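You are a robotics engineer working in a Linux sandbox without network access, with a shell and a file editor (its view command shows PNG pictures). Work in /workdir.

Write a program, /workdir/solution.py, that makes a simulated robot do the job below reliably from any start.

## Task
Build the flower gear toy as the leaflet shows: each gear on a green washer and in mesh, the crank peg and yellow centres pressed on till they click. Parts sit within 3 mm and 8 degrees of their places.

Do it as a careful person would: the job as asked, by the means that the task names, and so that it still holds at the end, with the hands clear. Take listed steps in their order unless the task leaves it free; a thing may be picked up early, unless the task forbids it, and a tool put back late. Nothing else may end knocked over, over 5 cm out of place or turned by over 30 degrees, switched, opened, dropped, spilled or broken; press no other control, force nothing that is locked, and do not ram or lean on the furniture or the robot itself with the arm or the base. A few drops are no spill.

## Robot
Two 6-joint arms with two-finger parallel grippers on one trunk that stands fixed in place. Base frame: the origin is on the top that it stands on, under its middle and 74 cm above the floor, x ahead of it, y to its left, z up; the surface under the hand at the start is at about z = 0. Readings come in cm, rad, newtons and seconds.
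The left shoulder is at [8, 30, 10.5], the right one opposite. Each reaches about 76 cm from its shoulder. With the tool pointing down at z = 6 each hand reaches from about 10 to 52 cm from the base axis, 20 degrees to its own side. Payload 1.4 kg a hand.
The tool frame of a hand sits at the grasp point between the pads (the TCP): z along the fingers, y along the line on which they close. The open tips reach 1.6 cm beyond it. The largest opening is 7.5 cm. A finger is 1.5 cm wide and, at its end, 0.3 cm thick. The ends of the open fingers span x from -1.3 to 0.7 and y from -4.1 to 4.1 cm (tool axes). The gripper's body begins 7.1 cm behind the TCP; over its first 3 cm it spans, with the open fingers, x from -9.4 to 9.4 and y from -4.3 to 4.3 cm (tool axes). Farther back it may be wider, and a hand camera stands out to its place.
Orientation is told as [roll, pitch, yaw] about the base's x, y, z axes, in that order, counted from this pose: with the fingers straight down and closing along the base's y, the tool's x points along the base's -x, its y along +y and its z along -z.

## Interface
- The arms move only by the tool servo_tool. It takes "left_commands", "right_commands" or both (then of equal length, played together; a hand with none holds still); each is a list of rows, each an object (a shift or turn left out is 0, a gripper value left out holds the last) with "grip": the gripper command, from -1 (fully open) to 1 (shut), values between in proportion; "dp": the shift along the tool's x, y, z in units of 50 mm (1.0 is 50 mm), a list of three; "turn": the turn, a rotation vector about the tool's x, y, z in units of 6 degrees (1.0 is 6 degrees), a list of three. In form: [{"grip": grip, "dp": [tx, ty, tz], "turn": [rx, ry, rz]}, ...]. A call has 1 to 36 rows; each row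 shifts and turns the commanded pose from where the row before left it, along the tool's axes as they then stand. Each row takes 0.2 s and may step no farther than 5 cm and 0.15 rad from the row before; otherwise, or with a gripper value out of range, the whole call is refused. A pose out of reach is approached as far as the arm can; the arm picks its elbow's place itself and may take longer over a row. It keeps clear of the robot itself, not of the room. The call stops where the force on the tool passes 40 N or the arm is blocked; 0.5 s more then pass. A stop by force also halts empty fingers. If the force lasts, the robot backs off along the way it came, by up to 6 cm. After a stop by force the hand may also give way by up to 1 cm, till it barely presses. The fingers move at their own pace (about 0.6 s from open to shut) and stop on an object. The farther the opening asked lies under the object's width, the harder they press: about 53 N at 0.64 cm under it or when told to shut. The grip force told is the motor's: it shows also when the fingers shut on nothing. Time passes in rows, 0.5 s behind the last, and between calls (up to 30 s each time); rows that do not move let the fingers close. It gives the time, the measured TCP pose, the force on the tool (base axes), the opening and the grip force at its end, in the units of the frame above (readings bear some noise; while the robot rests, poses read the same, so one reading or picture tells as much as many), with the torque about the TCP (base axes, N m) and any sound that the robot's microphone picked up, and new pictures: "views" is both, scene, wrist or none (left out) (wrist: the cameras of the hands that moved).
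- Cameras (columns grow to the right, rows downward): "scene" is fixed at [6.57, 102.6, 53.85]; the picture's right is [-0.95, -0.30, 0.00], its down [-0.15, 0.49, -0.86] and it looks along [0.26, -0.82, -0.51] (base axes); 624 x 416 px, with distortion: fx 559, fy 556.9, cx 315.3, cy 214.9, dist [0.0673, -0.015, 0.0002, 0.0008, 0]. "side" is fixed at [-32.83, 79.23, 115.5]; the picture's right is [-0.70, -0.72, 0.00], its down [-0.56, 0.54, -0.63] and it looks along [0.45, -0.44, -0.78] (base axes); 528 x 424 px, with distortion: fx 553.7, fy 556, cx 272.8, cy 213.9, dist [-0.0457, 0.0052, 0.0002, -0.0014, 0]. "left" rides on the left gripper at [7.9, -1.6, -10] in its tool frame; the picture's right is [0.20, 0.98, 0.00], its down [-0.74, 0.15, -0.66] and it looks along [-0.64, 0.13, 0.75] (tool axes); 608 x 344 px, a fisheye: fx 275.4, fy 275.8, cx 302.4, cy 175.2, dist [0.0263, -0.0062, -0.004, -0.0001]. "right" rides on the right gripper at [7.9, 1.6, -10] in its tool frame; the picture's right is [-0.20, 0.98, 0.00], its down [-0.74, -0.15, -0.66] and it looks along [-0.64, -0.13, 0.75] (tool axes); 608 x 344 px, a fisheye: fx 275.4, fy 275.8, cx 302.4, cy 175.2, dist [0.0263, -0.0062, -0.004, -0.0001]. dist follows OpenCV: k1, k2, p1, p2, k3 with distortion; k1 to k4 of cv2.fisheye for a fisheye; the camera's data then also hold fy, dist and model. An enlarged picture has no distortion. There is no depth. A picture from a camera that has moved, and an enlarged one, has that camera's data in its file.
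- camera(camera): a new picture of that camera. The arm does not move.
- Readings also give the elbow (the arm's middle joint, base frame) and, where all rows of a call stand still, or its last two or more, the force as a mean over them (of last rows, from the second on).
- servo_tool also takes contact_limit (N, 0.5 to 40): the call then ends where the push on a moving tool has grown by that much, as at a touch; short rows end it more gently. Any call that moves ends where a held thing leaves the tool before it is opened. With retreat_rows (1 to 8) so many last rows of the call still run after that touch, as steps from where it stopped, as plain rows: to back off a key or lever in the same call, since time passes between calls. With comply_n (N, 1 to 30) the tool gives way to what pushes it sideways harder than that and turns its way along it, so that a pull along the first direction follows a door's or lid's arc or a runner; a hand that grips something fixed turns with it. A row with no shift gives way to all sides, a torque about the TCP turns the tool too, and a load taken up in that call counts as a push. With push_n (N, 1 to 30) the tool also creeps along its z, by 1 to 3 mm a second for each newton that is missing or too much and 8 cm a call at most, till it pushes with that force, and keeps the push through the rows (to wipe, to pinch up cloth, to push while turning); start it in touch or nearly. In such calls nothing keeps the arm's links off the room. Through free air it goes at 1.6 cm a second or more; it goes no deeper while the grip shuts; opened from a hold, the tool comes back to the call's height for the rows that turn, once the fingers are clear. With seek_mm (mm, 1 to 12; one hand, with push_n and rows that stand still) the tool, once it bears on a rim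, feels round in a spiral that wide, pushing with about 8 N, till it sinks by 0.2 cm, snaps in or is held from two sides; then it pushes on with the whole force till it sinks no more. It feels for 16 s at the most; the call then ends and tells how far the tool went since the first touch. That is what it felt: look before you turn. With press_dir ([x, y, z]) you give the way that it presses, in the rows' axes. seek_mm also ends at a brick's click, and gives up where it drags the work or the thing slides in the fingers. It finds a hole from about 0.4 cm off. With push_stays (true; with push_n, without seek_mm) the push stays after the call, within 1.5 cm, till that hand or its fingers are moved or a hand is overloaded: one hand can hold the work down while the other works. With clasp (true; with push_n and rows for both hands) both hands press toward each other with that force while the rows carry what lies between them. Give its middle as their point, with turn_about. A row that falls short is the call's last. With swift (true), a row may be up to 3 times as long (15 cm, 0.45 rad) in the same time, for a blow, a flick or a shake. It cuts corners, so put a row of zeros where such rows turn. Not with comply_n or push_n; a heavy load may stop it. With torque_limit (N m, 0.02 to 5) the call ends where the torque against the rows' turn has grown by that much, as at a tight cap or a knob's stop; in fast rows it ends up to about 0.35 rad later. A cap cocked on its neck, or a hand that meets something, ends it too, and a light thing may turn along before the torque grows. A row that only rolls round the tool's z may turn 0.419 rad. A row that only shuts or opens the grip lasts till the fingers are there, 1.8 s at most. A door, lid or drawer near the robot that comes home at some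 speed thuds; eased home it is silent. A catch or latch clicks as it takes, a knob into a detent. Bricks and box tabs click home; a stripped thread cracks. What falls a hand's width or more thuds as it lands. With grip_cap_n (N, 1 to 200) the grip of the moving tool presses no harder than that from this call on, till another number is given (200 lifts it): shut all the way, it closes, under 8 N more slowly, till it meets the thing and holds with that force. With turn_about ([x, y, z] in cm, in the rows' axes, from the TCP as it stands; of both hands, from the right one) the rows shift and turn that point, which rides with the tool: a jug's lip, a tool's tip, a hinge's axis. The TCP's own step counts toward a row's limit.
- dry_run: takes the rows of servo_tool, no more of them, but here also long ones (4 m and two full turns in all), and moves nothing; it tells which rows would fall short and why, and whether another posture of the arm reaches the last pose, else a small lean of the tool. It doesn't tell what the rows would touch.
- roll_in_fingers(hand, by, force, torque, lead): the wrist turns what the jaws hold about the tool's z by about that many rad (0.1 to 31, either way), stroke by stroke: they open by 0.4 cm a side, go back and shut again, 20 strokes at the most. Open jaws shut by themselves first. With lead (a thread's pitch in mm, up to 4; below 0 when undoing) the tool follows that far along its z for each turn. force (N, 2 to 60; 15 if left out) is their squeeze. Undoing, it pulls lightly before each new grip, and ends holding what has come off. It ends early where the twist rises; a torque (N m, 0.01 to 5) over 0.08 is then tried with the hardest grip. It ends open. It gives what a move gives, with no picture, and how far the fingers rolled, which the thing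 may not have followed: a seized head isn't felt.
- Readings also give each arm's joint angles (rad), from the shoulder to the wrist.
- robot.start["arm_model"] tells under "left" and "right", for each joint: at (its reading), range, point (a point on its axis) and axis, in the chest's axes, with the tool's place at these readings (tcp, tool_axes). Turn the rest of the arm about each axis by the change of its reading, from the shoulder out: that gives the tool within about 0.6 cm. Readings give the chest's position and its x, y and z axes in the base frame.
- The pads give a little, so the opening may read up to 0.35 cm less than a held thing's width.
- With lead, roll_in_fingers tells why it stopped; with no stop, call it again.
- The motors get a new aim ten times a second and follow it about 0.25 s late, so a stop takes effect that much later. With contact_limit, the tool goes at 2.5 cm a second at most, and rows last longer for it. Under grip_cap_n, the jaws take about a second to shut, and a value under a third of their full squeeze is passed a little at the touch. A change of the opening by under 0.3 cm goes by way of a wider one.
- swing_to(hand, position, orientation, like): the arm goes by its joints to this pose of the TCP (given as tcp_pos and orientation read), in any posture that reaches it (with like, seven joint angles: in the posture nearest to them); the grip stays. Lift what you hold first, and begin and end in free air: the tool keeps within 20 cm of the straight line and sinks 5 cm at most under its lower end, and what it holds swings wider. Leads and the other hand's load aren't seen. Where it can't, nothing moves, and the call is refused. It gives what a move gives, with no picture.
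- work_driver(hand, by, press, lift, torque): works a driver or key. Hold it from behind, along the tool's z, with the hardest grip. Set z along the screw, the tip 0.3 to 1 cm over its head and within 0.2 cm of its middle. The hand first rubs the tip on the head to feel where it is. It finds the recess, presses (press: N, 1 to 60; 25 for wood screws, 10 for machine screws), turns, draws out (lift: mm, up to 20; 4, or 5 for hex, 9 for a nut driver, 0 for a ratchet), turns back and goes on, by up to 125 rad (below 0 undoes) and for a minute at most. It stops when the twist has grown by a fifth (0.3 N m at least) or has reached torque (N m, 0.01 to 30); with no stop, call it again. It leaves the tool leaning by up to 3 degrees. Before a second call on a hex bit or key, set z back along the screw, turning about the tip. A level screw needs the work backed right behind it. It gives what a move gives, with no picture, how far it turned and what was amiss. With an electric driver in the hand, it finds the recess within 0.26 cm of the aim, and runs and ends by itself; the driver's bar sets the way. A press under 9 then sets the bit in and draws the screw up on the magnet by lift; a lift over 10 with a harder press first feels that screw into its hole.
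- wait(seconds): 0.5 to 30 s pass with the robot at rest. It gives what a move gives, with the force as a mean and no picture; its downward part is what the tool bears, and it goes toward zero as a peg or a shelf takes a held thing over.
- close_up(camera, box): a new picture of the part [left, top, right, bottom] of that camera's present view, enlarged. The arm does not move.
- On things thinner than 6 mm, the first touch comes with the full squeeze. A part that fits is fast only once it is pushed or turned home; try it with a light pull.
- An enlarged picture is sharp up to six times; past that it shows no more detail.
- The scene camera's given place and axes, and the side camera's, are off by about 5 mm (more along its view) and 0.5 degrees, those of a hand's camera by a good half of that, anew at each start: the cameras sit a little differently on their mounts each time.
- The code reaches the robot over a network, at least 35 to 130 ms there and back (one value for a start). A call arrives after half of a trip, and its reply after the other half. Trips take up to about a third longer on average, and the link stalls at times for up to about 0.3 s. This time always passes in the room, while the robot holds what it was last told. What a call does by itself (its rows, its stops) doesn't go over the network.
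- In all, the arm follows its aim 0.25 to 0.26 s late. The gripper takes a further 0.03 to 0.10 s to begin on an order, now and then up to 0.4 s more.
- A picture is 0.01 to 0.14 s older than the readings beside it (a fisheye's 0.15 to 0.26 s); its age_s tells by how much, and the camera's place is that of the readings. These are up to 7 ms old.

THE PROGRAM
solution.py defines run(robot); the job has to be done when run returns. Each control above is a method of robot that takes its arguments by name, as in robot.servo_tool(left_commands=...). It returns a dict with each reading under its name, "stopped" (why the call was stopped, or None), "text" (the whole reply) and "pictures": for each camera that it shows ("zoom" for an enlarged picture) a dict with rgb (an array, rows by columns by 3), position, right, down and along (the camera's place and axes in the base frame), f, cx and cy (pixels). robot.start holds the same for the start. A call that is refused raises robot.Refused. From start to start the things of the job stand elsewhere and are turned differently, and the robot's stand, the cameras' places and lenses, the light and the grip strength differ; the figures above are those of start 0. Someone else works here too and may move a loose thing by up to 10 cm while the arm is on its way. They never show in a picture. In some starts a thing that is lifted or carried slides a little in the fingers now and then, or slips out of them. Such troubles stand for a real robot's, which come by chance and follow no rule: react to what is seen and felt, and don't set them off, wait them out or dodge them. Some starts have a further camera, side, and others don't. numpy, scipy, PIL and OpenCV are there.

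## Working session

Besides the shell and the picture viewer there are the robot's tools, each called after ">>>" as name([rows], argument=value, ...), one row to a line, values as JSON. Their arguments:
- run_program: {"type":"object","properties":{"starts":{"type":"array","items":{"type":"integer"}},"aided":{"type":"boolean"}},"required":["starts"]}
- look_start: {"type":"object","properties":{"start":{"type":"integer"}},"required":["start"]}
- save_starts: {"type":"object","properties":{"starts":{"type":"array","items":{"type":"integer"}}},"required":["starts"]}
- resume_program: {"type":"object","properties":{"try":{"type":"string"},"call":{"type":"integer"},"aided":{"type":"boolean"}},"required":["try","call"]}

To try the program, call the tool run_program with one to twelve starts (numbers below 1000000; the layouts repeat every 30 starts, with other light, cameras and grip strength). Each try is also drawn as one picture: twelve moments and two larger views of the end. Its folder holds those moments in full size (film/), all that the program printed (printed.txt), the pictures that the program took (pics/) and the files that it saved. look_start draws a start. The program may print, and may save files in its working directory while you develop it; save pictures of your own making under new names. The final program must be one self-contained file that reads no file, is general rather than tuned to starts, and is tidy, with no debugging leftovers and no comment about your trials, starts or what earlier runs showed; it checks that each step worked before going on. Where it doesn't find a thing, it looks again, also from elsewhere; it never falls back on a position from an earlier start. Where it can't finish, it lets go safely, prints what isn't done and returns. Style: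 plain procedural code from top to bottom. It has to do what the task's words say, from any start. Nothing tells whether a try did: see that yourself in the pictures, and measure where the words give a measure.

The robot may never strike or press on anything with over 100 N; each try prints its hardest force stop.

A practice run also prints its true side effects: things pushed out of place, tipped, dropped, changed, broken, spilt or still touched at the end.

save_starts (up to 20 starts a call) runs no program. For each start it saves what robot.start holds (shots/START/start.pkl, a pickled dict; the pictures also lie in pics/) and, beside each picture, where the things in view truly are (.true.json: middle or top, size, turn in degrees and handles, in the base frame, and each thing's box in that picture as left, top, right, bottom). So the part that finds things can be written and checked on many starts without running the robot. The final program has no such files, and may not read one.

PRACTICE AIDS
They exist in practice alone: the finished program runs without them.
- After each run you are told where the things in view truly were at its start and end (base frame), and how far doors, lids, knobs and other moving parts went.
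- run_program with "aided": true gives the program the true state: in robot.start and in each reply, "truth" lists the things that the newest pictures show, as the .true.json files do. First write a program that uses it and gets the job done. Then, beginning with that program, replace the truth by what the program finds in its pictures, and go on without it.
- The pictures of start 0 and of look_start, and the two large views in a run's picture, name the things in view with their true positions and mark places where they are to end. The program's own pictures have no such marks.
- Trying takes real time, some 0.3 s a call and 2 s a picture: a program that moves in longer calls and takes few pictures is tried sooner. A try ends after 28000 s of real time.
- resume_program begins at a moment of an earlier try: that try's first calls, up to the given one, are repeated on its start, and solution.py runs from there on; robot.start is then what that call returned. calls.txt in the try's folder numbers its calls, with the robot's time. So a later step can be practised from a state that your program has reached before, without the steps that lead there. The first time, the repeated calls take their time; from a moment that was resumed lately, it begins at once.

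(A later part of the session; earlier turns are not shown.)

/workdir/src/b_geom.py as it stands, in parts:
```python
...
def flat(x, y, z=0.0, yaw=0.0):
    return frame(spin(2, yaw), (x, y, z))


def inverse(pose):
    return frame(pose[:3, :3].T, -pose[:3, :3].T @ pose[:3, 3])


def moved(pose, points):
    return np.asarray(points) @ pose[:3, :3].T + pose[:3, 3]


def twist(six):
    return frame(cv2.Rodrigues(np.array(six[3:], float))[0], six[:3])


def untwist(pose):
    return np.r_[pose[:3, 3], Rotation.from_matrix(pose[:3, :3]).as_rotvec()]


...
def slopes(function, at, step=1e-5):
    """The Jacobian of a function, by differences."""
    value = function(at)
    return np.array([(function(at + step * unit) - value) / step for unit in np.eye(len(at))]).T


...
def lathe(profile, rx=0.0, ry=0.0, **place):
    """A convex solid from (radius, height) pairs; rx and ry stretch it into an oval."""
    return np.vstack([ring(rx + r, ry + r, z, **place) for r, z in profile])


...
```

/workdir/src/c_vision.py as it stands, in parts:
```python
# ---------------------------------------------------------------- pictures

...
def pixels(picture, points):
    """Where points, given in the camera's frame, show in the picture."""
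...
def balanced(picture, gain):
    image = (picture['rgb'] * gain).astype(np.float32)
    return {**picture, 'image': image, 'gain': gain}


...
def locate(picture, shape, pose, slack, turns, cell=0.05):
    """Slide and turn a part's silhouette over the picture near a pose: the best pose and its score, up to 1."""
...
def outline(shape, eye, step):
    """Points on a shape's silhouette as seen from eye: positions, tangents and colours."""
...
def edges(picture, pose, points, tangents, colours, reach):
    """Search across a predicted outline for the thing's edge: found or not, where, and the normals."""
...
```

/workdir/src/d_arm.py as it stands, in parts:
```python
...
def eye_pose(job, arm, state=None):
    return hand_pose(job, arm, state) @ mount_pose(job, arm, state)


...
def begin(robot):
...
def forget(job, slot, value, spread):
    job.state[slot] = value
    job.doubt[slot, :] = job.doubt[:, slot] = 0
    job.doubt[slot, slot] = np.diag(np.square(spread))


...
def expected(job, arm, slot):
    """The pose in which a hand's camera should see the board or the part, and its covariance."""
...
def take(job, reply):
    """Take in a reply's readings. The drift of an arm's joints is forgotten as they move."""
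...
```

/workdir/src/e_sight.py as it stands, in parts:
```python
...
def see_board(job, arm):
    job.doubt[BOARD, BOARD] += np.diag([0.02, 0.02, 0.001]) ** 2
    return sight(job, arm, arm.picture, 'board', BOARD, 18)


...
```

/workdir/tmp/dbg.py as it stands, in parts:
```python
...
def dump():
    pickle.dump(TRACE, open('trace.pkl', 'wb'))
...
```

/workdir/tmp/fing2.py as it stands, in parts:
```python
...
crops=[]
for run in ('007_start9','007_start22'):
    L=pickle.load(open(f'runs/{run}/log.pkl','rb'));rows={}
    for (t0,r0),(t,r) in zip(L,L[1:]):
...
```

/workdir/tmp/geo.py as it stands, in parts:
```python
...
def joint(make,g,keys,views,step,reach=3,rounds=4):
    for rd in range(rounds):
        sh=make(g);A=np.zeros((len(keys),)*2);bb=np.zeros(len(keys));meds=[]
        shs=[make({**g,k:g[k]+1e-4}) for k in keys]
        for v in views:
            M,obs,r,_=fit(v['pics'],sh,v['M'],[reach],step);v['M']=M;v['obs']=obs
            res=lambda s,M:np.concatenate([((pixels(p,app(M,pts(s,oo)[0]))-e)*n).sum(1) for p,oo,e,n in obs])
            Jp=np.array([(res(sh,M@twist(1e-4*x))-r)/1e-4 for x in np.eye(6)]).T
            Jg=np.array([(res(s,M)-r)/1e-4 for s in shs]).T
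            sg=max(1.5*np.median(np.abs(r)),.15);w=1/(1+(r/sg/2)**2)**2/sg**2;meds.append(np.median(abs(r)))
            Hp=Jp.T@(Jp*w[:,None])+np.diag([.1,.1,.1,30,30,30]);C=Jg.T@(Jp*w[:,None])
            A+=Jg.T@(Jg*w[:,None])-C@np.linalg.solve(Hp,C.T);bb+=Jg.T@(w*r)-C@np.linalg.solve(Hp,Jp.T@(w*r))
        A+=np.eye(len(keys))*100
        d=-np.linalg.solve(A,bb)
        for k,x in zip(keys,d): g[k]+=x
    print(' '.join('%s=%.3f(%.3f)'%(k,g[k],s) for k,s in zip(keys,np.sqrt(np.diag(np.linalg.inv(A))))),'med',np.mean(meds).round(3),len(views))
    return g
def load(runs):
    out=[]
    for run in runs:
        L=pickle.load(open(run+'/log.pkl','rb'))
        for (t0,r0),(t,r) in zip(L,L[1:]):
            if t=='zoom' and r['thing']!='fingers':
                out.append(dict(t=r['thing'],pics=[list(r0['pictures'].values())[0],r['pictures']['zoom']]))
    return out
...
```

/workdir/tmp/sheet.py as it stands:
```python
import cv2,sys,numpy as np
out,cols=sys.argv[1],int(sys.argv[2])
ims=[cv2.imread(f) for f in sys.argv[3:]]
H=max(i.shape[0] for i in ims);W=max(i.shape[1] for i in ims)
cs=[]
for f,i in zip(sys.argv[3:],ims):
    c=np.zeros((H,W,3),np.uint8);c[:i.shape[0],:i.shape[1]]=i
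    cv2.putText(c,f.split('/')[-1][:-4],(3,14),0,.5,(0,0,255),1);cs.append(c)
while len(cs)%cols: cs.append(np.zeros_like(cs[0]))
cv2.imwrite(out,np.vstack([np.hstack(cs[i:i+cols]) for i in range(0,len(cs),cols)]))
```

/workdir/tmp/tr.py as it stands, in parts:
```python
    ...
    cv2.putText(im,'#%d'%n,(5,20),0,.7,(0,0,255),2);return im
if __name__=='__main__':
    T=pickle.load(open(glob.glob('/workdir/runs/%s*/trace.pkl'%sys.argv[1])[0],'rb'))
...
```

>>> resume_program(try="013_start9", call=89, aided=true)

```text
start 9: the program ran to its end; ended at 165 s after 11 calls; force stops 0; side effects: gt gear0 is still touched; gt centre1 is still touched; picture: runs/015_start9/film.png
truly, at the start (base frame, cm): gear board middle [32.0, 6.0, 2.9], turned -90.0 degrees; leaf washer middle [17.3, 10.9, 0.5], turned 120.0 degrees; petal gear middle [22.3, 41.2, 1.0], turned 146.0 degrees; leaf washer middle [29.9, -19.8, 0.5], turned 112.0 degrees; petal gear middle [7.0, 11.1, 1.0], turned -15.0 degrees; leaf washer middle [43.0, -17.6, 0.5], turned 119.0 degrees; petal gear middle [44.1, -2.9, 1.0], turned 96.0 degrees; leaf washer middle [45.4, 11.7, 0.5], turned 138.0 degrees; petal gear middle [13.8, 22.7, 1.0], turned 151.0 degrees; leaf washer middle [20.2, -22.2, 0.5], turned 121.0 degrees; petal gear middle [39.7, 29.2, 1.0], turned -26.0 degrees; flower centre middle [15.7, -2.3, 0.6], turned 35.0 degrees; flower centre middle [23.4, -10.3, 0.6], turned 24.0 degrees; flower centre middle [38.7, -11.9, 0.6], turned -23.0 degrees; flower centre middle [31.0, -28.0, 0.6], turned -70.0 degrees; crank peg middle [16.1, 3.5, 1.7], turned -6.0 degrees
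truly, at the end (base frame, cm): gear board middle [32.0, 6.0, 2.9], turned -90.0 degrees; leaf washer middle [31.5, 14.1, 2.8], turned 129.0 degrees; petal gear middle [31.5, 14.0, 4.2], turned 54.0 degrees; leaf washer middle [29.9, -19.8, 0.5], turned 112.0 degrees; petal gear middle [7.0, 11.1, 1.0], turned -15.0 degrees; leaf washer middle [43.0, -17.6, 0.5], turned 119.0 degrees; petal gear middle [44.1, -2.9, 1.0], turned 96.0 degrees; leaf washer middle [34.1, 9.7, 2.8], turned -161.0 degrees; petal gear middle [13.8, 22.7, 1.0], turned 151.0 degrees; leaf washer middle [20.2, -22.2, 0.5], turned 121.0 degrees; petal gear middle [39.7, 29.2, 1.0], turned -26.0 degrees; flower centre middle [30.8, 14.4, 6.1], turned 80.0 degrees; flower centre middle [23.4, -10.3, 0.6], turned 24.0 degrees; flower centre middle [38.7, -11.9, 0.6], turned -23.0 degrees; flower centre middle [31.0, -28.0, 0.6], turned -70.0 degrees; crank peg middle [16.1, 3.5, 1.7], turned -6.0 degrees
start 157.6 [31.39, 13.83, 7.33] 1.79 22.1 [0.79, -0.88, 6.98] None [([31.1, 14.1, 6.3], 3)]
push 159.2 [31.39, 13.84, 7.29] 1.79 21.6 [1.98, -1.7, 11.49] None [([31.1, 14.1, 6.3], 3)]
push 160.7 [31.35, 13.86, 7.25] 1.79 22.1 [1.75, -1.71, 13.77] None [([31.0, 14.2, 6.3], 4)]
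push 162.2 [31.33, 13.89, 7.2] 1.79 21.7 [0.57, -1.73, 16.78] None [([31.0, 14.2, 6.3], 5)]
push 163.8 [31.32, 13.92, 7.14] 1.79 21.4 [-0.38, -1.23, 18.56] None [([31.0, 14.2, 6.3], 7)]
push 165.3 [31.21, 13.99, 6.76] 1.79 22.5 [-0.39, -0.46, 18.08] None [([30.8, 14.4, 6.1], 20)]
```

```bash
cd /workdir; python3 tmp/sheet.py tmp/a.png 3 runs/015*/pics/*zoom.png; python3 -c "
import cv2;im=cv2.imread('tmp/a.png');cv2.imwrite('tmp/a.png',cv2.resize(im,None,fx=.7,fy=.7,interpolation=cv2.INTER_AREA))"
```

```text
(no output)
```

View /workdir/tmp/a.png

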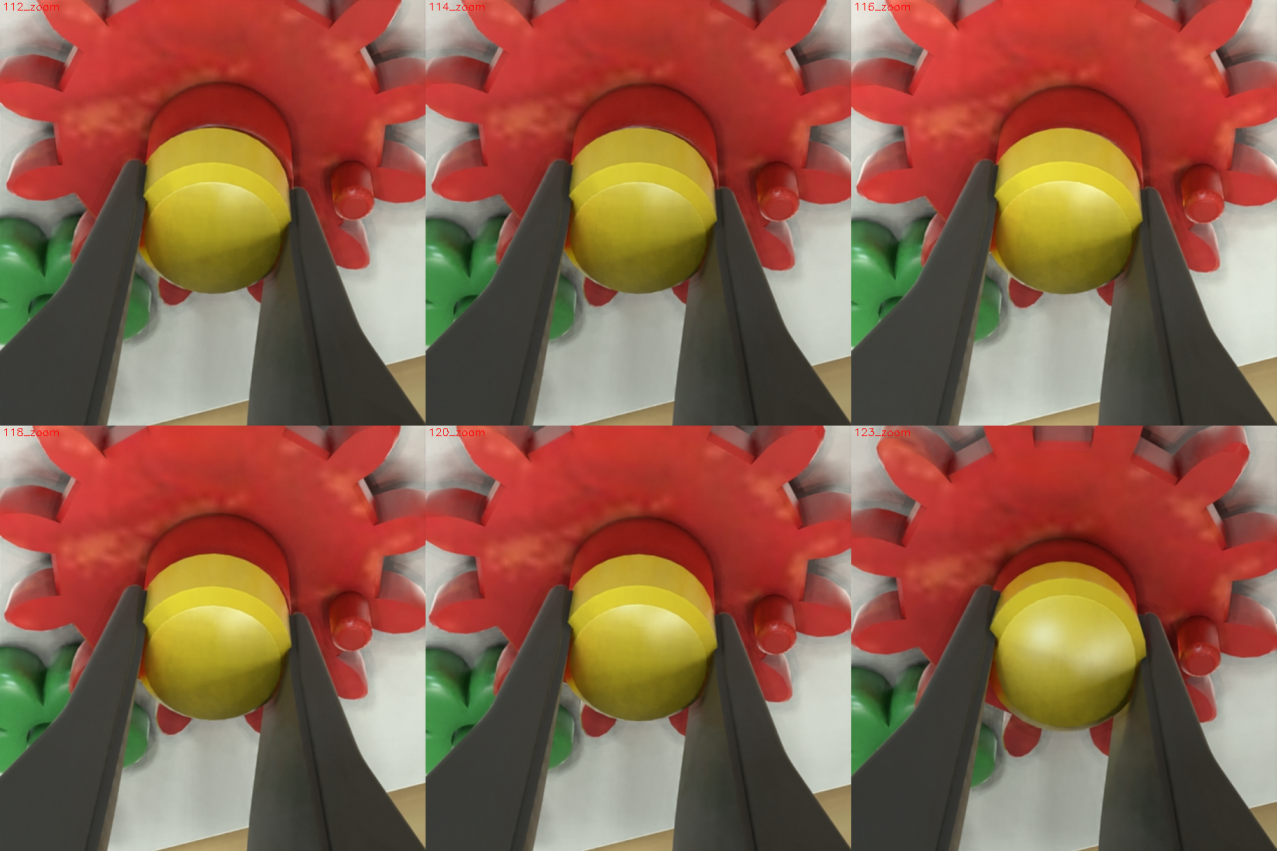

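```bash
cd /workdir; cat > tmp/shape.py <<'EOF'
import sys;sys.path.insert(0,'/workdir/tmp')
from tr import *
import types
np.set_printoptions(precision=3,suppress=True,linewidth=200)
def views():
    V=[]
    for run in ('007_start9','007_start22'):
        L=pickle.load(open(f'runs/{run}/log.pkl','rb'));job=begin(types.SimpleNamespace(start=L[0][1]))
        b=[t for t in L[0][1]['truth'] if t['name']=='gear board'][0]
        forget(job,BOARD,[*b['centre'][:2],np.radians(b['yaw'])],[.1,.1,.01])
        for ps in range(2):
          for (t0,r0),(t,r) in zip(L,L[1:]):
            if t0=='zoom': continue
            take(job,r0)
            if t!='zoom' or r['thing']=='fingers': continue
            arm=job.arms[HANDS.index(r0['cmd'][0])]
            if ps==0:
                if r['thing']['name']=='gear board': see_board(job,arm)
                continue
            if r['thing']['name']=='gear board': see_board(job,arm);continue
            g,d=expected(job,arm,BOARD);f=fit(arm.picture,job.shapes['board'],g,d*2)
            if f.length>25 and f.noise<.35: see_board(job,arm)
            E=eye_pose(job,arm);pic=balanced(r['pictures']['zoom'],arm.picture['gain']);th=r['thing']
            kinds={'leaf washer':[WASHER],'flower centre':[CENTRE],'crank peg':[PEG],'petal gear':GEARS}[th['name']]
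            c=[(*locate(pic,job.shapes[k],inverse(E)@flat(*th['centre'][:2]),1.,np.arange(8)*np.pi/4/FOLDS[k] if FOLDS[k] else [0])[::-1],k) for k in kinds]
            sc,M,k=max(c,key=lambda x:x[0])
            if sc>.5:
                V.append(dict(kind=k,pic=pic,M=M,blen=f.length));print(run,k,'%.2f'%sc,'board %.0f'%f.length,(E@M)[:2,3]-th['centre'][:2])
    return V
if __name__=='__main__': pickle.dump(views(),open('tmp/shape.pkl','wb'))
EOF
python3 tmp/shape.py
cat > tmp/shape2.py <<'EOF'
from shape import *
V=pickle.load(open('tmp/shape.pkl','rb'))
def joint(make,g,keys,views,zs=.04,rounds=6):
    for rd in range(rounds):
        sh=make(g);A=np.eye(len(keys))*100;bb=np.zeros(len(keys));meds=[];dz=[]
        for v in views:
            v.setdefault('M0',v['M']);D=v.get('D',np.diag([.15,.15,zs,.003,.003,.1])**2)
            f=fit(v['pic'],sh,v['M0'],D,start=v['M'],reach=.12);M=v['M']=f.pose;pic=v['pic'];eye=inverse(M)[:3,3]
            P,Tn,C=outline(sh,eye,.03);ok,e,n=edges(pic,M,P,Tn,C,5)
            if ok.sum()<20: continue
            ALL=np.vstack([s[2] for s in sh]);P=P[ok];e=e[ok];n=n[ok]
            res=lambda M,P:((pixels(pic,moved(M,P))-e)*n).sum(1)
            r=res(M,P);Jp=slopes(lambda x:res(M@twist(x),P),np.zeros(6))
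            near=np.argmin(((P[:,None]-ALL[None])**2).sum(2),1);Jg=[]
            for k in keys:
                dV=np.vstack([s[2] for s in make({**g,k:g[k]+1e-4})])-ALL;Jg.append((res(M,P+dV[near])-r)/1e-4)
            Jg=np.array(Jg).T;sg=max(1.5*np.median(np.abs(r)),.2);w=1/(1+(r/sg/2)**2)**2/sg**2/6;meds.append(np.median(abs(r)))
            x0=untwist(inverse(v['M0'])@M);Di=np.linalg.inv(D);dz.append(x0[2])
            Hp=Jp.T@(Jp*w[:,None])+Di;Cc=Jg.T@(Jp*w[:,None])
            A+=Jg.T@(Jg*w[:,None])-Cc@np.linalg.solve(Hp,Cc.T);bb+=Jg.T@(w*r)-Cc@np.linalg.solve(Hp,Jp.T@(w*r)+Di@x0)
        for k,x in zip(keys,-np.linalg.solve(A,bb)): g[k]+=np.clip(x,-.05,.05)
    print(views[0]['kind'],len(views),' '.join('%s=%.3f(%.3f)'%(k,g[k],s) for k,s in zip(keys,np.sqrt(np.diag(np.linalg.inv(A))))),'med',np.round(meds,2),'dz',np.round(dz,2))
    return g
def cyl(kind): return lambda g:[(kind,0,lathe([(g['r']-g['b'],0),(g['r'],g['b']),(g['r'],g['h']-g['cz']),(g['r']-g['c'],g['h'])],count=64))]
def wash(g): return [(WASHER,0,s) for s in [lathe([(.8,0),(.8,.8)])]+[lathe([(-g['b'],0),(0,g['b']),(0,g['z1']),(-g['c']*.3,g['z1']+(g['h']-g['z1'])*.7),(-g['c'],g['h'])],g['rx'],g['ry'],x=g['R']-g['rx'],yaw=k*2*np.pi/5,count=32) for k in range(5)]]
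def gear(kind):
    n=TEETH[kind]
    return lambda g:[(kind,0,s) for s in [lathe([(n/4-g['rd'],0),(n/4-g['rd'],g['h'])],count=48),lathe([(g['rh'],g['h']),(g['rh'],1.9)],count=48)]+[lathe([(-g['b'],0),(0,g['b']),(0,g['h']-g['c']),(-g['c'],g['h'])],g['ta'],g['tb'],x=n/4+g['R']-g['ta'],yaw=k*2*np.pi/n,count=24) for k in range(n)]]
if __name__=='__main__':
    sel=lambda k:[v for v in V if v['kind']==k]
    joint(cyl(CENTRE),dict(r=1.,b=.03,h=1.2,cz=.2,c=.15),['r','b','cz','c'],sel(CENTRE))
    joint(cyl(PEG),dict(r=.7,b=.03,h=3.4,cz=.1,c=.1),['r','b','h','c'],sel(PEG))
    joint(wash,dict(b=.05,z1=.55,h=.87,c=.3,rx=.67,ry=.67,R=1.75),['b','z1','c','rx','ry','R'],sel(WASHER))
    for k in GEARS:
        if sel(k): joint(gear(k),dict(rd=.59,h=.75,rh=1.,b=.03,c=.05,ta=.69,tb=.322,R=.35),['rd','h','b','ta','tb','R']+(['rh'] if TEETH[k]==8 else []),sel(k))
EOF
cd /workdir; python3 tmp/shape2.py
```

```text
007_start9 green 0.86 board 70 [-0.   -0.25]
007_start9 green 0.84 board 65 [ 0.  -0.2]
007_start9 green 0.86 board 39 [ 0.  -0.1]
007_start9 purple 0.86 board 90 [ 0.  -0.1]
007_start9 yellow 0.91 board 40 [-0.2  -0.15]
007_start9 yellow 0.84 board 68 [-0.15 -0.2 ]
007_start9 yellow 0.87 board 64 [-0.1 -0.1]
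007_start9 teal 0.84 board 73 [-0.05 -0.15]
007_start9 teal 0.79 board 78 [-0.  -0.1]
007_start9 teal 0.82 board 68 [ 0.05 -0.1 ]
007_start9 green 0.87 board 71 [ 0.05 -0.1 ]
007_start9 green 0.85 board 66 [-0.05 -0.1 ]
007_start9 green 0.85 board 49 [-0.1  -0.15]
007_start9 yellow 0.84 board 58 [-0.  -0.1]
007_start9 yellow 0.82 board 63 [ 0.1 -0.1]
007_start9 yellow 0.76 board 90 [ 0.15 -0.15]
007_start9 teal 0.83 board 74 [0.25 0.  ]
007_start9 teal 0.75 board 76 [0.15 0.  ]
007_start9 teal 0.76 board 80 [ 0.1  -0.05]
007_start22 red 0.89 board 91 [-0.1 -0.1]
007_start22 red 0.87 board 43 [-0.15  0.  ]
007_start22 red 0.88 board 12 [-0.3   0.25]
007_start22 pink 0.81 board 0 [-0.3   0.15]
007_start22 pink 0.80 board 0 [-0.5   0.15]
007_start22 pink 0.84 board 0 [-0.65  0.35]
007_start22 orange 0.89 board 11 [-0.3   0.15]
007_start22 green 0.84 board 42 [ 0.2  -0.15]
007_start22 green 0.85 board 93 [ 0.15 -0.05]
007_start22 green 0.84 board 31 [ 0.1  -0.05]
007_start22 yellow 0.93 board 10 [0.5  0.15]
007_start22 yellow 0.87 board 45 [0.8  0.25]
007_start22 yellow 0.86 board 76 [0.75 0.25]
yellow 9 r=0.998(0.001) b=0.164(0.013) cz=0.194(0.012) c=0.146(0.010) med [0.11 0.15 0.12 0.11 0.14 0.16 1.59 0.1  0.09] dz [ 0.07  0.11  0.03 -0.14 -0.07 -0.03  0.01  0.   -0.02]
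teal 6 r=0.699(0.003) b=0.120(0.061) h=3.342(0.050) c=0.100(0.100) med [0.17 0.3  0.34 0.24 0.28 0.94] dz [ 0.   -0.   -0.01  0.01 -0.    0.01]
green 9 b=0.199(0.008) z1=0.758(0.009) c=0.119(0.011) rx=0.700(0.006) ry=0.669(0.002) R=1.742(0.002) med [0.27 0.5  0.41 0.39 0.4  0.48 0.3  0.35 0.34] dz [-0.01 -0.03  0.02  0.   -0.    0.06 -0.   -0.   -0.04]
red 3 rd=0.592(0.007) h=0.802(0.013) b=0.077(0.011) ta=0.755(0.015) tb=0.329(0.003) R=0.402(0.006) med [0.5  0.48 0.44] dz [-0.01 -0.01  0.  ]
pink 3 rd=0.580(0.006) h=0.760(0.012) b=0.000(0.008) ta=0.681(0.007) tb=0.327(0.003) R=0.421(0.006) med [0.56 0.46 0.46] dz [ 0.01 -0.02  0.04]
orange 1 rd=0.595(0.011) h=0.792(0.022) b=0.080(0.021) ta=0.693(0.019) tb=0.330(0.004) R=0.368(0.008) rh=1.012(0.011) med [0.33] dz [-0.]
purple 1 rd=0.600(0.010) h=0.807(0.020) b=0.083(0.017) ta=0.712(0.019) tb=0.330(0.004) R=0.391(0.010) med [0.38] dz [-0.]
```

```bash
cd /workdir; ls; ls src tmp runs; wc -l src/* tmp/x1.py tmp/dbg.py; cat src/a_head.py src/b_geom.py
```

```text
__pycache__
pics
runs
shots
solution.py
src
start0
tmp
runs:
003_start2
004_start2
005_start12
005_start3
006_start1
007_start22
007_start9
008_start3
009_start13
010_start13
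011_start9
012_start9
013_start9
014_start9
015_start9

src:
a_head.py
b_geom.py
c_vision.py
d_arm.py
e_sight.py

tmp:
a.png
b.png
base.py
col.py
dbg.py
err.pkl
err.py
err2.py
fing.py
fing2.py
geo.py
geo2.py
geo3.py
kin.py
lay.png
lay.py
lays.py
mk.sh
mont.py
rect.py
s0.png
s1.png
shape.pkl
shape.py
shape2.py
sheet.py
t1.py
t2.py
t3.py
t4.py
t5.py
tr.py
vis0.py
x1.py
   47 src/a_head.py
   97 src/b_geom.py
  195 src/c_vision.py
  220 src/d_arm.py
   46 src/e_sight.py
  101 tmp/x1.py
   23 tmp/dbg.py
  729 total
"""Build the flower gear toy as its leaflet shows.

Lengths are in cm, angles in rad, poses are 4 x 4 matrices. The hand frame has its origin between the
fingertips, z up along the fingers, y along the closing line and x away from the hand's camera.
"""
from types import SimpleNamespace

import cv2
import numpy as np
from scipy.spatial.transform import Rotation

# The toy. The board's frame lies on the table under its middle, with the green strip towards -y.
BOARD_HALF = (13.0, 6.6)
BOARD_TOP = 2.36
AXLES = np.array([[-8.011, -0.488], [-3.703, 2.204], [-0.094, -0.616], [3.611, 2.076], [8.011, -0.464]])
AXLE_SHOULDER = BOARD_TOP + 2.8
AXLE_TOP = BOARD_TOP + 3.44
GEARS = ('red', 'blue', 'pink', 'orange', 'purple')
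TEETH = {'red': 12, 'blue': 8, 'pink': 10, 'orange': 8, 'purple': 12}
WASHER, CENTRE, PEG = 'green', 'yellow', 'teal'
HEIGHT = {WASHER: 0.9, CENTRE: 1.2, PEG: 3.4, **dict.fromkeys(GEARS, 1.9)}
RADIUS = {WASHER: 1.75, CENTRE: 1.0, PEG: 0.7, **{gear: n / 4 + 0.35 for gear, n in TEETH.items()}}
FOLDS = {WASHER: 5, CENTRE: 0, PEG: 0, **TEETH}
DISC = 0.75
STUD = (1.9, 0.25, 0.7)

# Colours once the table's wood is balanced to WOOD: hue, its spread in degrees, least saturation.
WOOD = np.array([180.0, 143.0, 92.0])
HUES = {'red': (4, 9, 0.5), 'orange': (21, 8, 0.62), 'yellow': (50, 9, 0.5), 'green': (107, 27, 0.28),
        'teal': (160, 26, 0.2), 'blue': (224, 20, 0.28), 'purple': (274, 24, 0.22), 'pink': (342, 13, 0.28)}

# The robot.
HANDS = ('left', 'right')
JOINTS = [0, 1, 3, 4, 5, 6]
FLIP = np.diag([-1.0, 1.0, -1.0, 1.0])
FRICTION_LAG = np.array([4.5, 12.0, 9.0, 9.0, 8.0, 7.0]) / 1000
PLAY_WIDTH = np.array([3.3, 1.5, 1.5, 1.5, 1.5, 1.5]) / 1000
WIDEST = 7.5
TIP_CORNER = (-0.7, 0.16, -1.6)
TIP_MIDDLE = np.array([0.0, 0.0, -1.6])

# The estimator's state: the board, the part in view, and these terms for each arm.
BOARD, PART = slice(0, 3), slice(3, 6)
OFFSET, DRIFT, SAG, PLAY, MOUNT = (slice(i, i + 6) for i in range(0, 30, 6))
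DRIFT_SIZE = np.array([1.2, 1.0, 1.5, 2.0, 2.0, 2.0]) / 1000


# ---------------------------------------------------------------- geometry

def frame(rotation=np.eye(3), position=(0, 0, 0)):
    pose = np.zeros(np.shape(rotation)[:-2] + (4, 4))
    pose[..., :3, :3], pose[..., :3, 3], pose[..., 3, 3] = rotation, position, 1
    return pose


def spin(axis, angle):
    """Rotation matrices about the x, y or z axis (0, 1 or 2)."""
    i, j = (axis + 1) % 3, (axis + 2) % 3
    matrix = np.zeros(np.shape(angle) + (3, 3))
    matrix[..., axis, axis] = 1
    matrix[..., i, i] = matrix[..., j, j] = np.cos(angle)
    matrix[..., j, i], matrix[..., i, j] = np.sin(angle), -np.sin(angle)
    return matrix


def flat(x, y, z=0.0, yaw=0.0):
    return frame(spin(2, yaw), (x, y, z))


def inverse(pose):
    return frame(pose[:3, :3].T, -pose[:3, :3].T @ pose[:3, 3])


def moved(pose, points):
    return np.asarray(points) @ pose[:3, :3].T + pose[:3, 3]


def twist(six):
    return frame(cv2.Rodrigues(np.array(six[3:], float))[0], six[:3])


def untwist(pose):
    return np.r_[pose[:3, 3], Rotation.from_matrix(pose[:3, :3]).as_rotvec()]


def yaw_of(pose):
    return np.arctan2(pose[1, 0], pose[0, 0])


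def tilt_of(pose):
    return np.arccos(np.clip(pose[2, 2], -1, 1))


def wrapped(angle, period=2 * np.pi):
    return (angle + period / 2) % period - period / 2


def apart(a, b):
    return np.hypot(a[0] - b[0], a[1] - b[1])


def slopes(function, at, step=1e-5):
    """The Jacobian of a function, by differences."""
    value = function(at)
    return np.array([(function(at + step * unit) - value) / step for unit in np.eye(len(at))]).T


def ring(rx, ry, z, x=0.0, y=0.0, yaw=0.0, count=32):
    angle = np.arange(count) * 2 * np.pi / count
    return np.c_[rx * np.cos(angle) + x, ry * np.sin(angle) + y, np.full(count, z)] @ spin(2, yaw).T


def rounded_box(half, radius, z, y=0.0):
    angle = np.concatenate([np.linspace(k, k + 1, 9) for k in range(4)]) * np.pi / 2
    corner = np.repeat([[1, 1], [-1, 1], [-1, -1], [1, -1]], 9, axis=0) * (np.array(half) - radius)
    return np.c_[corner + radius * np.c_[np.cos(angle), np.sin(angle)] + [0, y], np.full(36, z)]


def lathe(profile, rx=0.0, ry=0.0, **place):
    """A convex solid from (radius, height) pairs; rx and ry stretch it into an oval."""
    return np.vstack([ring(rx + r, ry + r, z, **place) for r, z in profile])


def shape_of(kind):
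    """A thing as a list of convex solids: (colour, layer, corner points)."""
    if kind == 'board':
        strip = [rounded_box((5.985, 0.486), 0.02, z, -5.505) for z in (BOARD_TOP, BOARD_TOP + 0.2)]
        return [('white', 0, rounded_box(BOARD_HALF, 1.63, BOARD_TOP - 0.12)), ('green', 1, np.vstack(strip))]
    if kind == CENTRE:
        solids = [lathe([(0.97, 0), (1, 0.03), (1, 1.02), (0.84, 1.2)], count=64)]
    elif kind == PEG:
        solids = [lathe([(0.67, 0), (0.7, 0.03), (0.7, 3.25), (0.58, 3.4)], count=48)]
    elif kind == WASHER:
        petal = [(0.58, 0), (0.67, 0.15), (0.67, 0.7), (0.55, 0.87)]
        solids = [lathe([(0.9, 0), (0.9, 0.9)])]
        solids += [lathe(petal, x=1.08, yaw=k * 2 * np.pi / 5, count=24) for k in range(5)]
    else:
        n = TEETH[kind]
        solids = [lathe([(n / 4 - 0.59, 0), (n / 4 - 0.59, DISC)], count=48), lathe([(1, DISC), (1, 1.9)], count=48)]
        solids += [lathe([(0, 0), (0, DISC - 0.06), (-0.06, DISC)], 0.69, 0.322, x=RADIUS[kind] - 0.69,
                         yaw=k * 2 * np.pi / n, count=20) for k in range(n)]
    return [(kind, 0, solid) for solid in solids]
```

```bash
cd /workdir; cat src/c_vision.py src/e_sight.py
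```

```text
# ---------------------------------------------------------------- pictures

def camera_pose(picture):
    u, _, v = np.linalg.svd(np.c_[picture['right'], picture['down'], picture['along']])
    return frame(u @ v, picture['position'])


def pixels(picture, points):
    """Where points, given in the camera's frame, show in the picture."""
    x, y, z = np.moveaxis(points, -1, 0)
    k = picture.get('dist', np.zeros(5))
    if picture.get('model') == 'fisheye':
        r = np.maximum(np.hypot(x, y), 1e-9)
        angle = np.arctan2(r, z)
        square = np.minimum(angle ** 2, 1.7)
        scale = angle * (1 + square * (k[0] + square * (k[1] + square * (k[2] + square * k[3])))) / r
        a, b = x * scale, y * scale
    else:
        a, b = x / np.maximum(z, 1e-3), y / np.maximum(z, 1e-3)
        square = np.minimum(a * a + b * b, 1.0)
        scale = 1 + square * (k[0] + square * (k[1] + square * k[4]))
        a, b = a * scale, b * scale
    return np.stack([picture['f'] * a + picture['cx'], picture.get('fy', picture['f']) * b + picture['cy']], -1)


def in_picture(picture, spots, margin=4):
    height, width = picture['rgb'].shape[:2]
    x, y = spots[..., 0], spots[..., 1]
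    inside = (x > margin) & (x < width - 1 - margin) & (y > margin) & (y < height - 1 - margin)
    if picture.get('model') == 'fisheye':
        inside &= np.hypot(x - picture['cx'], y - picture['cy']) < 0.485 * width - margin
    return inside


def hsv_of(rgb):
    flat_rgb = np.clip(rgb, 0, None).astype(np.float32).reshape(1, -1, 3) / 255
    return cv2.cvtColor(flat_rgb, cv2.COLOR_RGB2HSV).reshape(rgb.shape)


def looks(colour, hsv):
    hue, saturation, value = np.moveaxis(hsv, -1, 0)
    if colour == 'white':
        return (saturation < 0.27) & (value > 0.4)
    if colour == 'dark':
        return (saturation < 0.3) & (value < 0.36) | (value < 0.08)
    if colour == 'wood':
        return (np.abs(hue - 34) < 7) & (saturation > 0.3) & (saturation < 0.68) & (value > 0.2)
    middle, spread, least = HUES[colour]
    return (np.abs(wrapped(hue - middle, 360)) < spread) & (saturation > least) & (value > 0.1)


def colour_gain(picture):
    """The gains that bring the table's wood to its usual colour."""
    hue, saturation, value = np.moveaxis(hsv_of(picture['rgb']), -1, 0)
    wood = (hue > 18) & (hue < 52) & (saturation > 0.28) & (saturation < 0.75) & (value > 0.3)
    return WOOD / np.median(picture['rgb'][wood], axis=0) if wood.mean() > 0.05 else np.ones(3)


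def balanced(picture, gain):
    image = (picture['rgb'] * gain).astype(np.float32)
    return {**picture, 'image': image, 'gain': gain}


def sampled(picture, points):
    """The colours (HSV) at a grid of points in the camera's frame; black where they are out of view."""
    spots = pixels(picture, points)
    colours = cv2.remap(picture['image'], spots.astype(np.float32), None, cv2.INTER_LINEAR)
    return hsv_of(colours * (in_picture(picture, spots, 1) & (points[..., 2] > 0))[..., None])


def grid(xs, ys, z):
    return np.stack([*np.meshgrid(xs, ys), np.full((len(ys), len(xs)), z)], -1)


def shadow_of(corners, eye, z=0.0):
    return eye[:2] + (corners[:, :2] - eye[:2]) * ((eye[2] - z) / (eye[2] - corners[:, 2]))[:, None]


def locate(picture, shape, pose, slack, turns, cell=0.05):
    """Slide and turn a part's silhouette over the picture near a pose: the best pose and its score, up to 1."""
    corners = np.vstack([solid[2] for solid in shape])
    eye, level = inverse(pose)[:3, 3], np.median(corners[:, 2])
    half = int((np.abs(shadow_of(corners, eye, level)).max() + 0.7) / cell)
    steps = np.arange(-half - int(slack / cell), half + int(slack / cell) + 1) * cell
    hsv = sampled(picture, moved(pose, grid(steps, steps, level)))
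    evidence = np.where(looks(shape[0][0], hsv), 1, np.where(looks('dark', hsv), 0, -1)).astype(np.float32)
    best = (-1, pose)
    for turn in turns:
        mask = np.zeros((2 * half + 1,) * 2, np.uint8)
        for _, _, solid in shape:
            shadow = shadow_of(solid @ spin(2, turn).T, eye, level) / cell + half
            cv2.fillConvexPoly(mask, cv2.convexHull(np.round(shadow * 16).astype(np.int32)), 1, shift=4)
        rim = cv2.getStructuringElement(cv2.MORPH_ELLIPSE, (2 * int(0.4 / cell) + 1,) * 2)
        template = 2.0 * mask - cv2.dilate(mask, rim) - 0.8 * cv2.erode(mask, rim)
        scores = cv2.matchTemplate(evidence, (template / np.abs(template).sum()).astype(np.float32), cv2.TM_CCORR)
        _, score, _, spot = cv2.minMaxLoc(scores)
        if score > best[0]:
            best = (score, pose @ flat(*(np.array(spot) - int(slack / cell)) * cell, 0, turn))
    return best[1], best[0]


def outline(shape, eye, step):
    """Points on a shape's silhouette as seen from eye: positions, tangents and colours."""
    hulls, samples = [], []
    for index, (_, _, corners) in enumerate(shape):
        shadow = shadow_of(corners, eye)
        first = cv2.convexHull(shadow.astype(np.float32), returnPoints=False)[:, 0]
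        second = np.roll(first, -1)
        side = shadow[second] - shadow[first]
        length = np.maximum(np.linalg.norm(side, axis=1), 1e-9)
        normal = np.c_[side[:, 1], -side[:, 0]] / length[:, None]
        hulls.append((normal, (normal * shadow[first]).sum(1)))
        walked = np.r_[0, np.cumsum(length)]
        stops = np.arange(step / 2, walked[-1], step)
        edge = np.searchsorted(walked, stops) - 1
        share = ((stops - walked[edge]) / length[edge])[:, None]
        along = corners[second[edge]] - corners[first[edge]]
        samples.append(np.c_[corners[first[edge]] + along * share, along,
                             shadow[first[edge]] + side[edge] * share, np.full(len(edge), index)])
    samples = np.vstack(samples)
    owner = samples[:, 8].astype(int)
    layer = np.array([solid[1] for solid in shape])[owner]
    free = np.ones(len(samples), bool)
    for index, (normal, bound) in enumerate(hulls):
        covered = (samples[:, 6:8] @ normal.T - bound).max(1) < 0.03
        free &= ~(covered & (owner != index) & (shape[index][1] >= layer))
    return samples[free, :3], samples[free, 3:6], np.array([solid[0] for solid in shape])[owner[free]]


def edges(picture, pose, points, tangents, colours, reach):
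    """Search across a predicted outline for the thing's edge: found or not, where, and the normals."""
    spot = pixels(picture, moved(pose, points))
    along = pixels(picture, moved(pose, points + tangents * 1e-3)) - spot
    along /= np.maximum(np.linalg.norm(along, axis=1), 1e-12)[:, None]
    normal = np.c_[-along[:, 1], along[:, 0]]
    offset = np.arange(-reach - 4, reach + 4.01, 0.5)
    line = spot[:, None] + normal[:, None] * offset[None, :, None]
    profile = sum(cv2.remap(picture['image'], (line + k * along[:, None]).astype(np.float32), None, cv2.INTER_CUBIC)
                  for k in (-1, 0, 1)) / 3
    change = np.roll(profile, -1, 1) - np.roll(profile, 1, 1)
    behind = np.roll(profile, -6, 1)
    brighter = (change * behind).sum(2) / np.maximum(np.linalg.norm(behind, axis=2), 1)
    shadow_proof = np.where(colours == 'white', 0.0, 0.96)[:, None]
    strength = np.sqrt(np.maximum((change ** 2).sum(2) - shadow_proof * brighter ** 2, 0))
    hsv = hsv_of(profile)
    fitting = np.zeros(strength.shape, bool)
    for colour in set(colours):
        rows = colours == colour
        like = looks(colour, hsv[rows])
        ends = ~np.roll(like, -5, 1) | (colour == 'white') & (brighter[rows] < -15)
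        fitting[rows] = np.roll(like, 5, 1) & ends
    dark = looks('dark', hsv)
    fitting &= ~np.roll(dark, -5, 1) & ~np.roll(dark, -7, 1) & (np.abs(offset) <= reach)
    fitting &= (strength >= np.roll(strength, 1, 1)) & (strength > np.roll(strength, -1, 1))
    score = np.where(fitting, strength * np.exp(-0.5 * (offset / reach) ** 2), 0)
    row, best = np.arange(len(spot)), np.clip(score.argmax(1), 1, len(offset) - 2)
    before, peak, after = (strength[row, best + k] for k in (-1, 0, 1))
    shift = offset[best] + np.clip(0.25 * (before - after) / np.minimum(before - 2 * peak + after, -1e-6), -1, 1)
    return (score[row, best] > 2.5) & in_picture(picture, spot), spot + normal * shift[:, None], normal


def fit(picture, shape, guess, doubt, start=None, reach=None):
    """Fit a shape's pose (in the camera's frame) to its edges, given a guess and that guess's covariance."""
    pose = guess if start is None else start
    scale = picture['f'] / np.linalg.norm(pose[:3, 3])
    size = max(np.abs(solid[2]).max() for solid in shape)
    if reach is None:
        reach = 2.5 * np.sqrt(np.trace(doubt[:3, :3]) + size ** 2 * np.trace(doubt[3:, 3:]) / 2)
    widest = np.clip(reach * scale, 6, 36)
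    trust, knowledge = np.linalg.inv(doubt), np.zeros((6, 6))
    result = SimpleNamespace(pose=pose, doubt=doubt, length=0.0, share=0.0)
    step = max(2.5 / scale, size / 60)
    for search in [*np.geomspace(widest, 3, 2 + int(np.log2(widest / 3) * 1.5)), 3]:
        if inverse(pose)[2, 3] < 4:
            return result
        points, tangents, colours = outline(shape, inverse(pose)[:3, 3], step)
        found, target, normal = edges(picture, pose, points, tangents, colours, search)
        if found.sum() < 12:
            return result

        def misses(six):
            return ((pixels(picture, moved(pose @ twist(six), points[found])) - target[found]) * normal[found]).sum(1)

        for _ in range(3):
            miss, jacobian = misses(np.zeros(6)), slopes(misses, np.zeros(6))
            noise = max(1.5 * np.median(np.abs(miss)), 0.2)
            weight = 1 / (1 + (miss / noise / 2) ** 2) ** 2 / noise ** 2 / 6
            knowledge = jacobian.T @ (jacobian * weight[:, None])
            pull = jacobian.T @ (weight * miss) + trust @ untwist(inverse(guess) @ pose)
            pose = pose @ twist(-np.linalg.solve(knowledge + trust, pull))
    close = np.abs(miss) < max(0.7, 0.025 * scale)
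    return SimpleNamespace(pose=pose, doubt=np.linalg.inv(knowledge + trust), length=close.sum() * step,
                           share=close.sum() / len(points), noise=noise)


# ---------------------------------------------------------------- measuring with the hand cameras

def sight(job, arm, picture, kind, slot, least):
    """Fit the board or a part lying on the table, and learn from it if enough of its edge is found."""
    guess, doubt = expected(job, arm, slot)
    found = fit(picture, job.shapes[kind], guess, doubt * 2)
    trace('sight', kind, picture, found, guess)
    if found.length < least:
        return False
    floor = [0.01] * 3 + [0.0005] * 3 if kind == 'board' else [0.02, 0.02, 0.04, 0.015, 0.015, 0.005]
    absorb(job, arm, slot, guess, doubt * 2, found, floor)
    return True


def see_board(job, arm):
    job.doubt[BOARD, BOARD] += np.diag([0.02, 0.02, 0.001]) ** 2
    return sight(job, arm, arm.picture, 'board', BOARD, 18)


def see_fingertips(job, arm):
    """Learn how the camera sits on the hand from where the two fingertips show."""
    corners = np.array([[TIP_CORNER[0], side * (arm.opening / 2 + TIP_CORNER[1]), TIP_CORNER[2]] for side in (1, -1)])
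    picture = close_up(job, arm, moved(inverse(mount_pose(job, arm)), corners.mean(0)), arm.opening / 2 + 1.5)

    def tips(state):
        return pixels(picture, moved(inverse(mount_pose(job, arm, state)), corners))

    dark = looks('dark', hsv_of(cv2.GaussianBlur(picture['image'], (0, 0), 0.8))).astype(np.uint8)
    dark = cv2.morphologyEx(dark, cv2.MORPH_OPEN, np.ones((3, 3)))
    span = int(picture['f'] / 14)
    spots = []
    for x, y in tips(job.state).astype(int):
        left, top = max(x - span, 0), max(y - span, 0)
        window = dark[top:y + 2 * span, left:x + span]
        labels = cv2.connectedComponents(window)[1]
        if not labels[-1].any():
            return False
        rows, columns = np.nonzero(labels == np.bincount(labels[-1][labels[-1] > 0]).argmax())
        if rows.min() == 0 or (rows < rows.min() + span / 4).sum() > span ** 2 / 10:
            return False
        spots.append([left + columns[rows < rows.min() + span / 11].mean(), top + rows.min()])
    trace('tips', picture, np.array(spots), tips(job.state))
    correct(job, lambda state: (tips(state) - spots).ravel(), np.eye(4) * (span * 0.025) ** 2)
    return True
```

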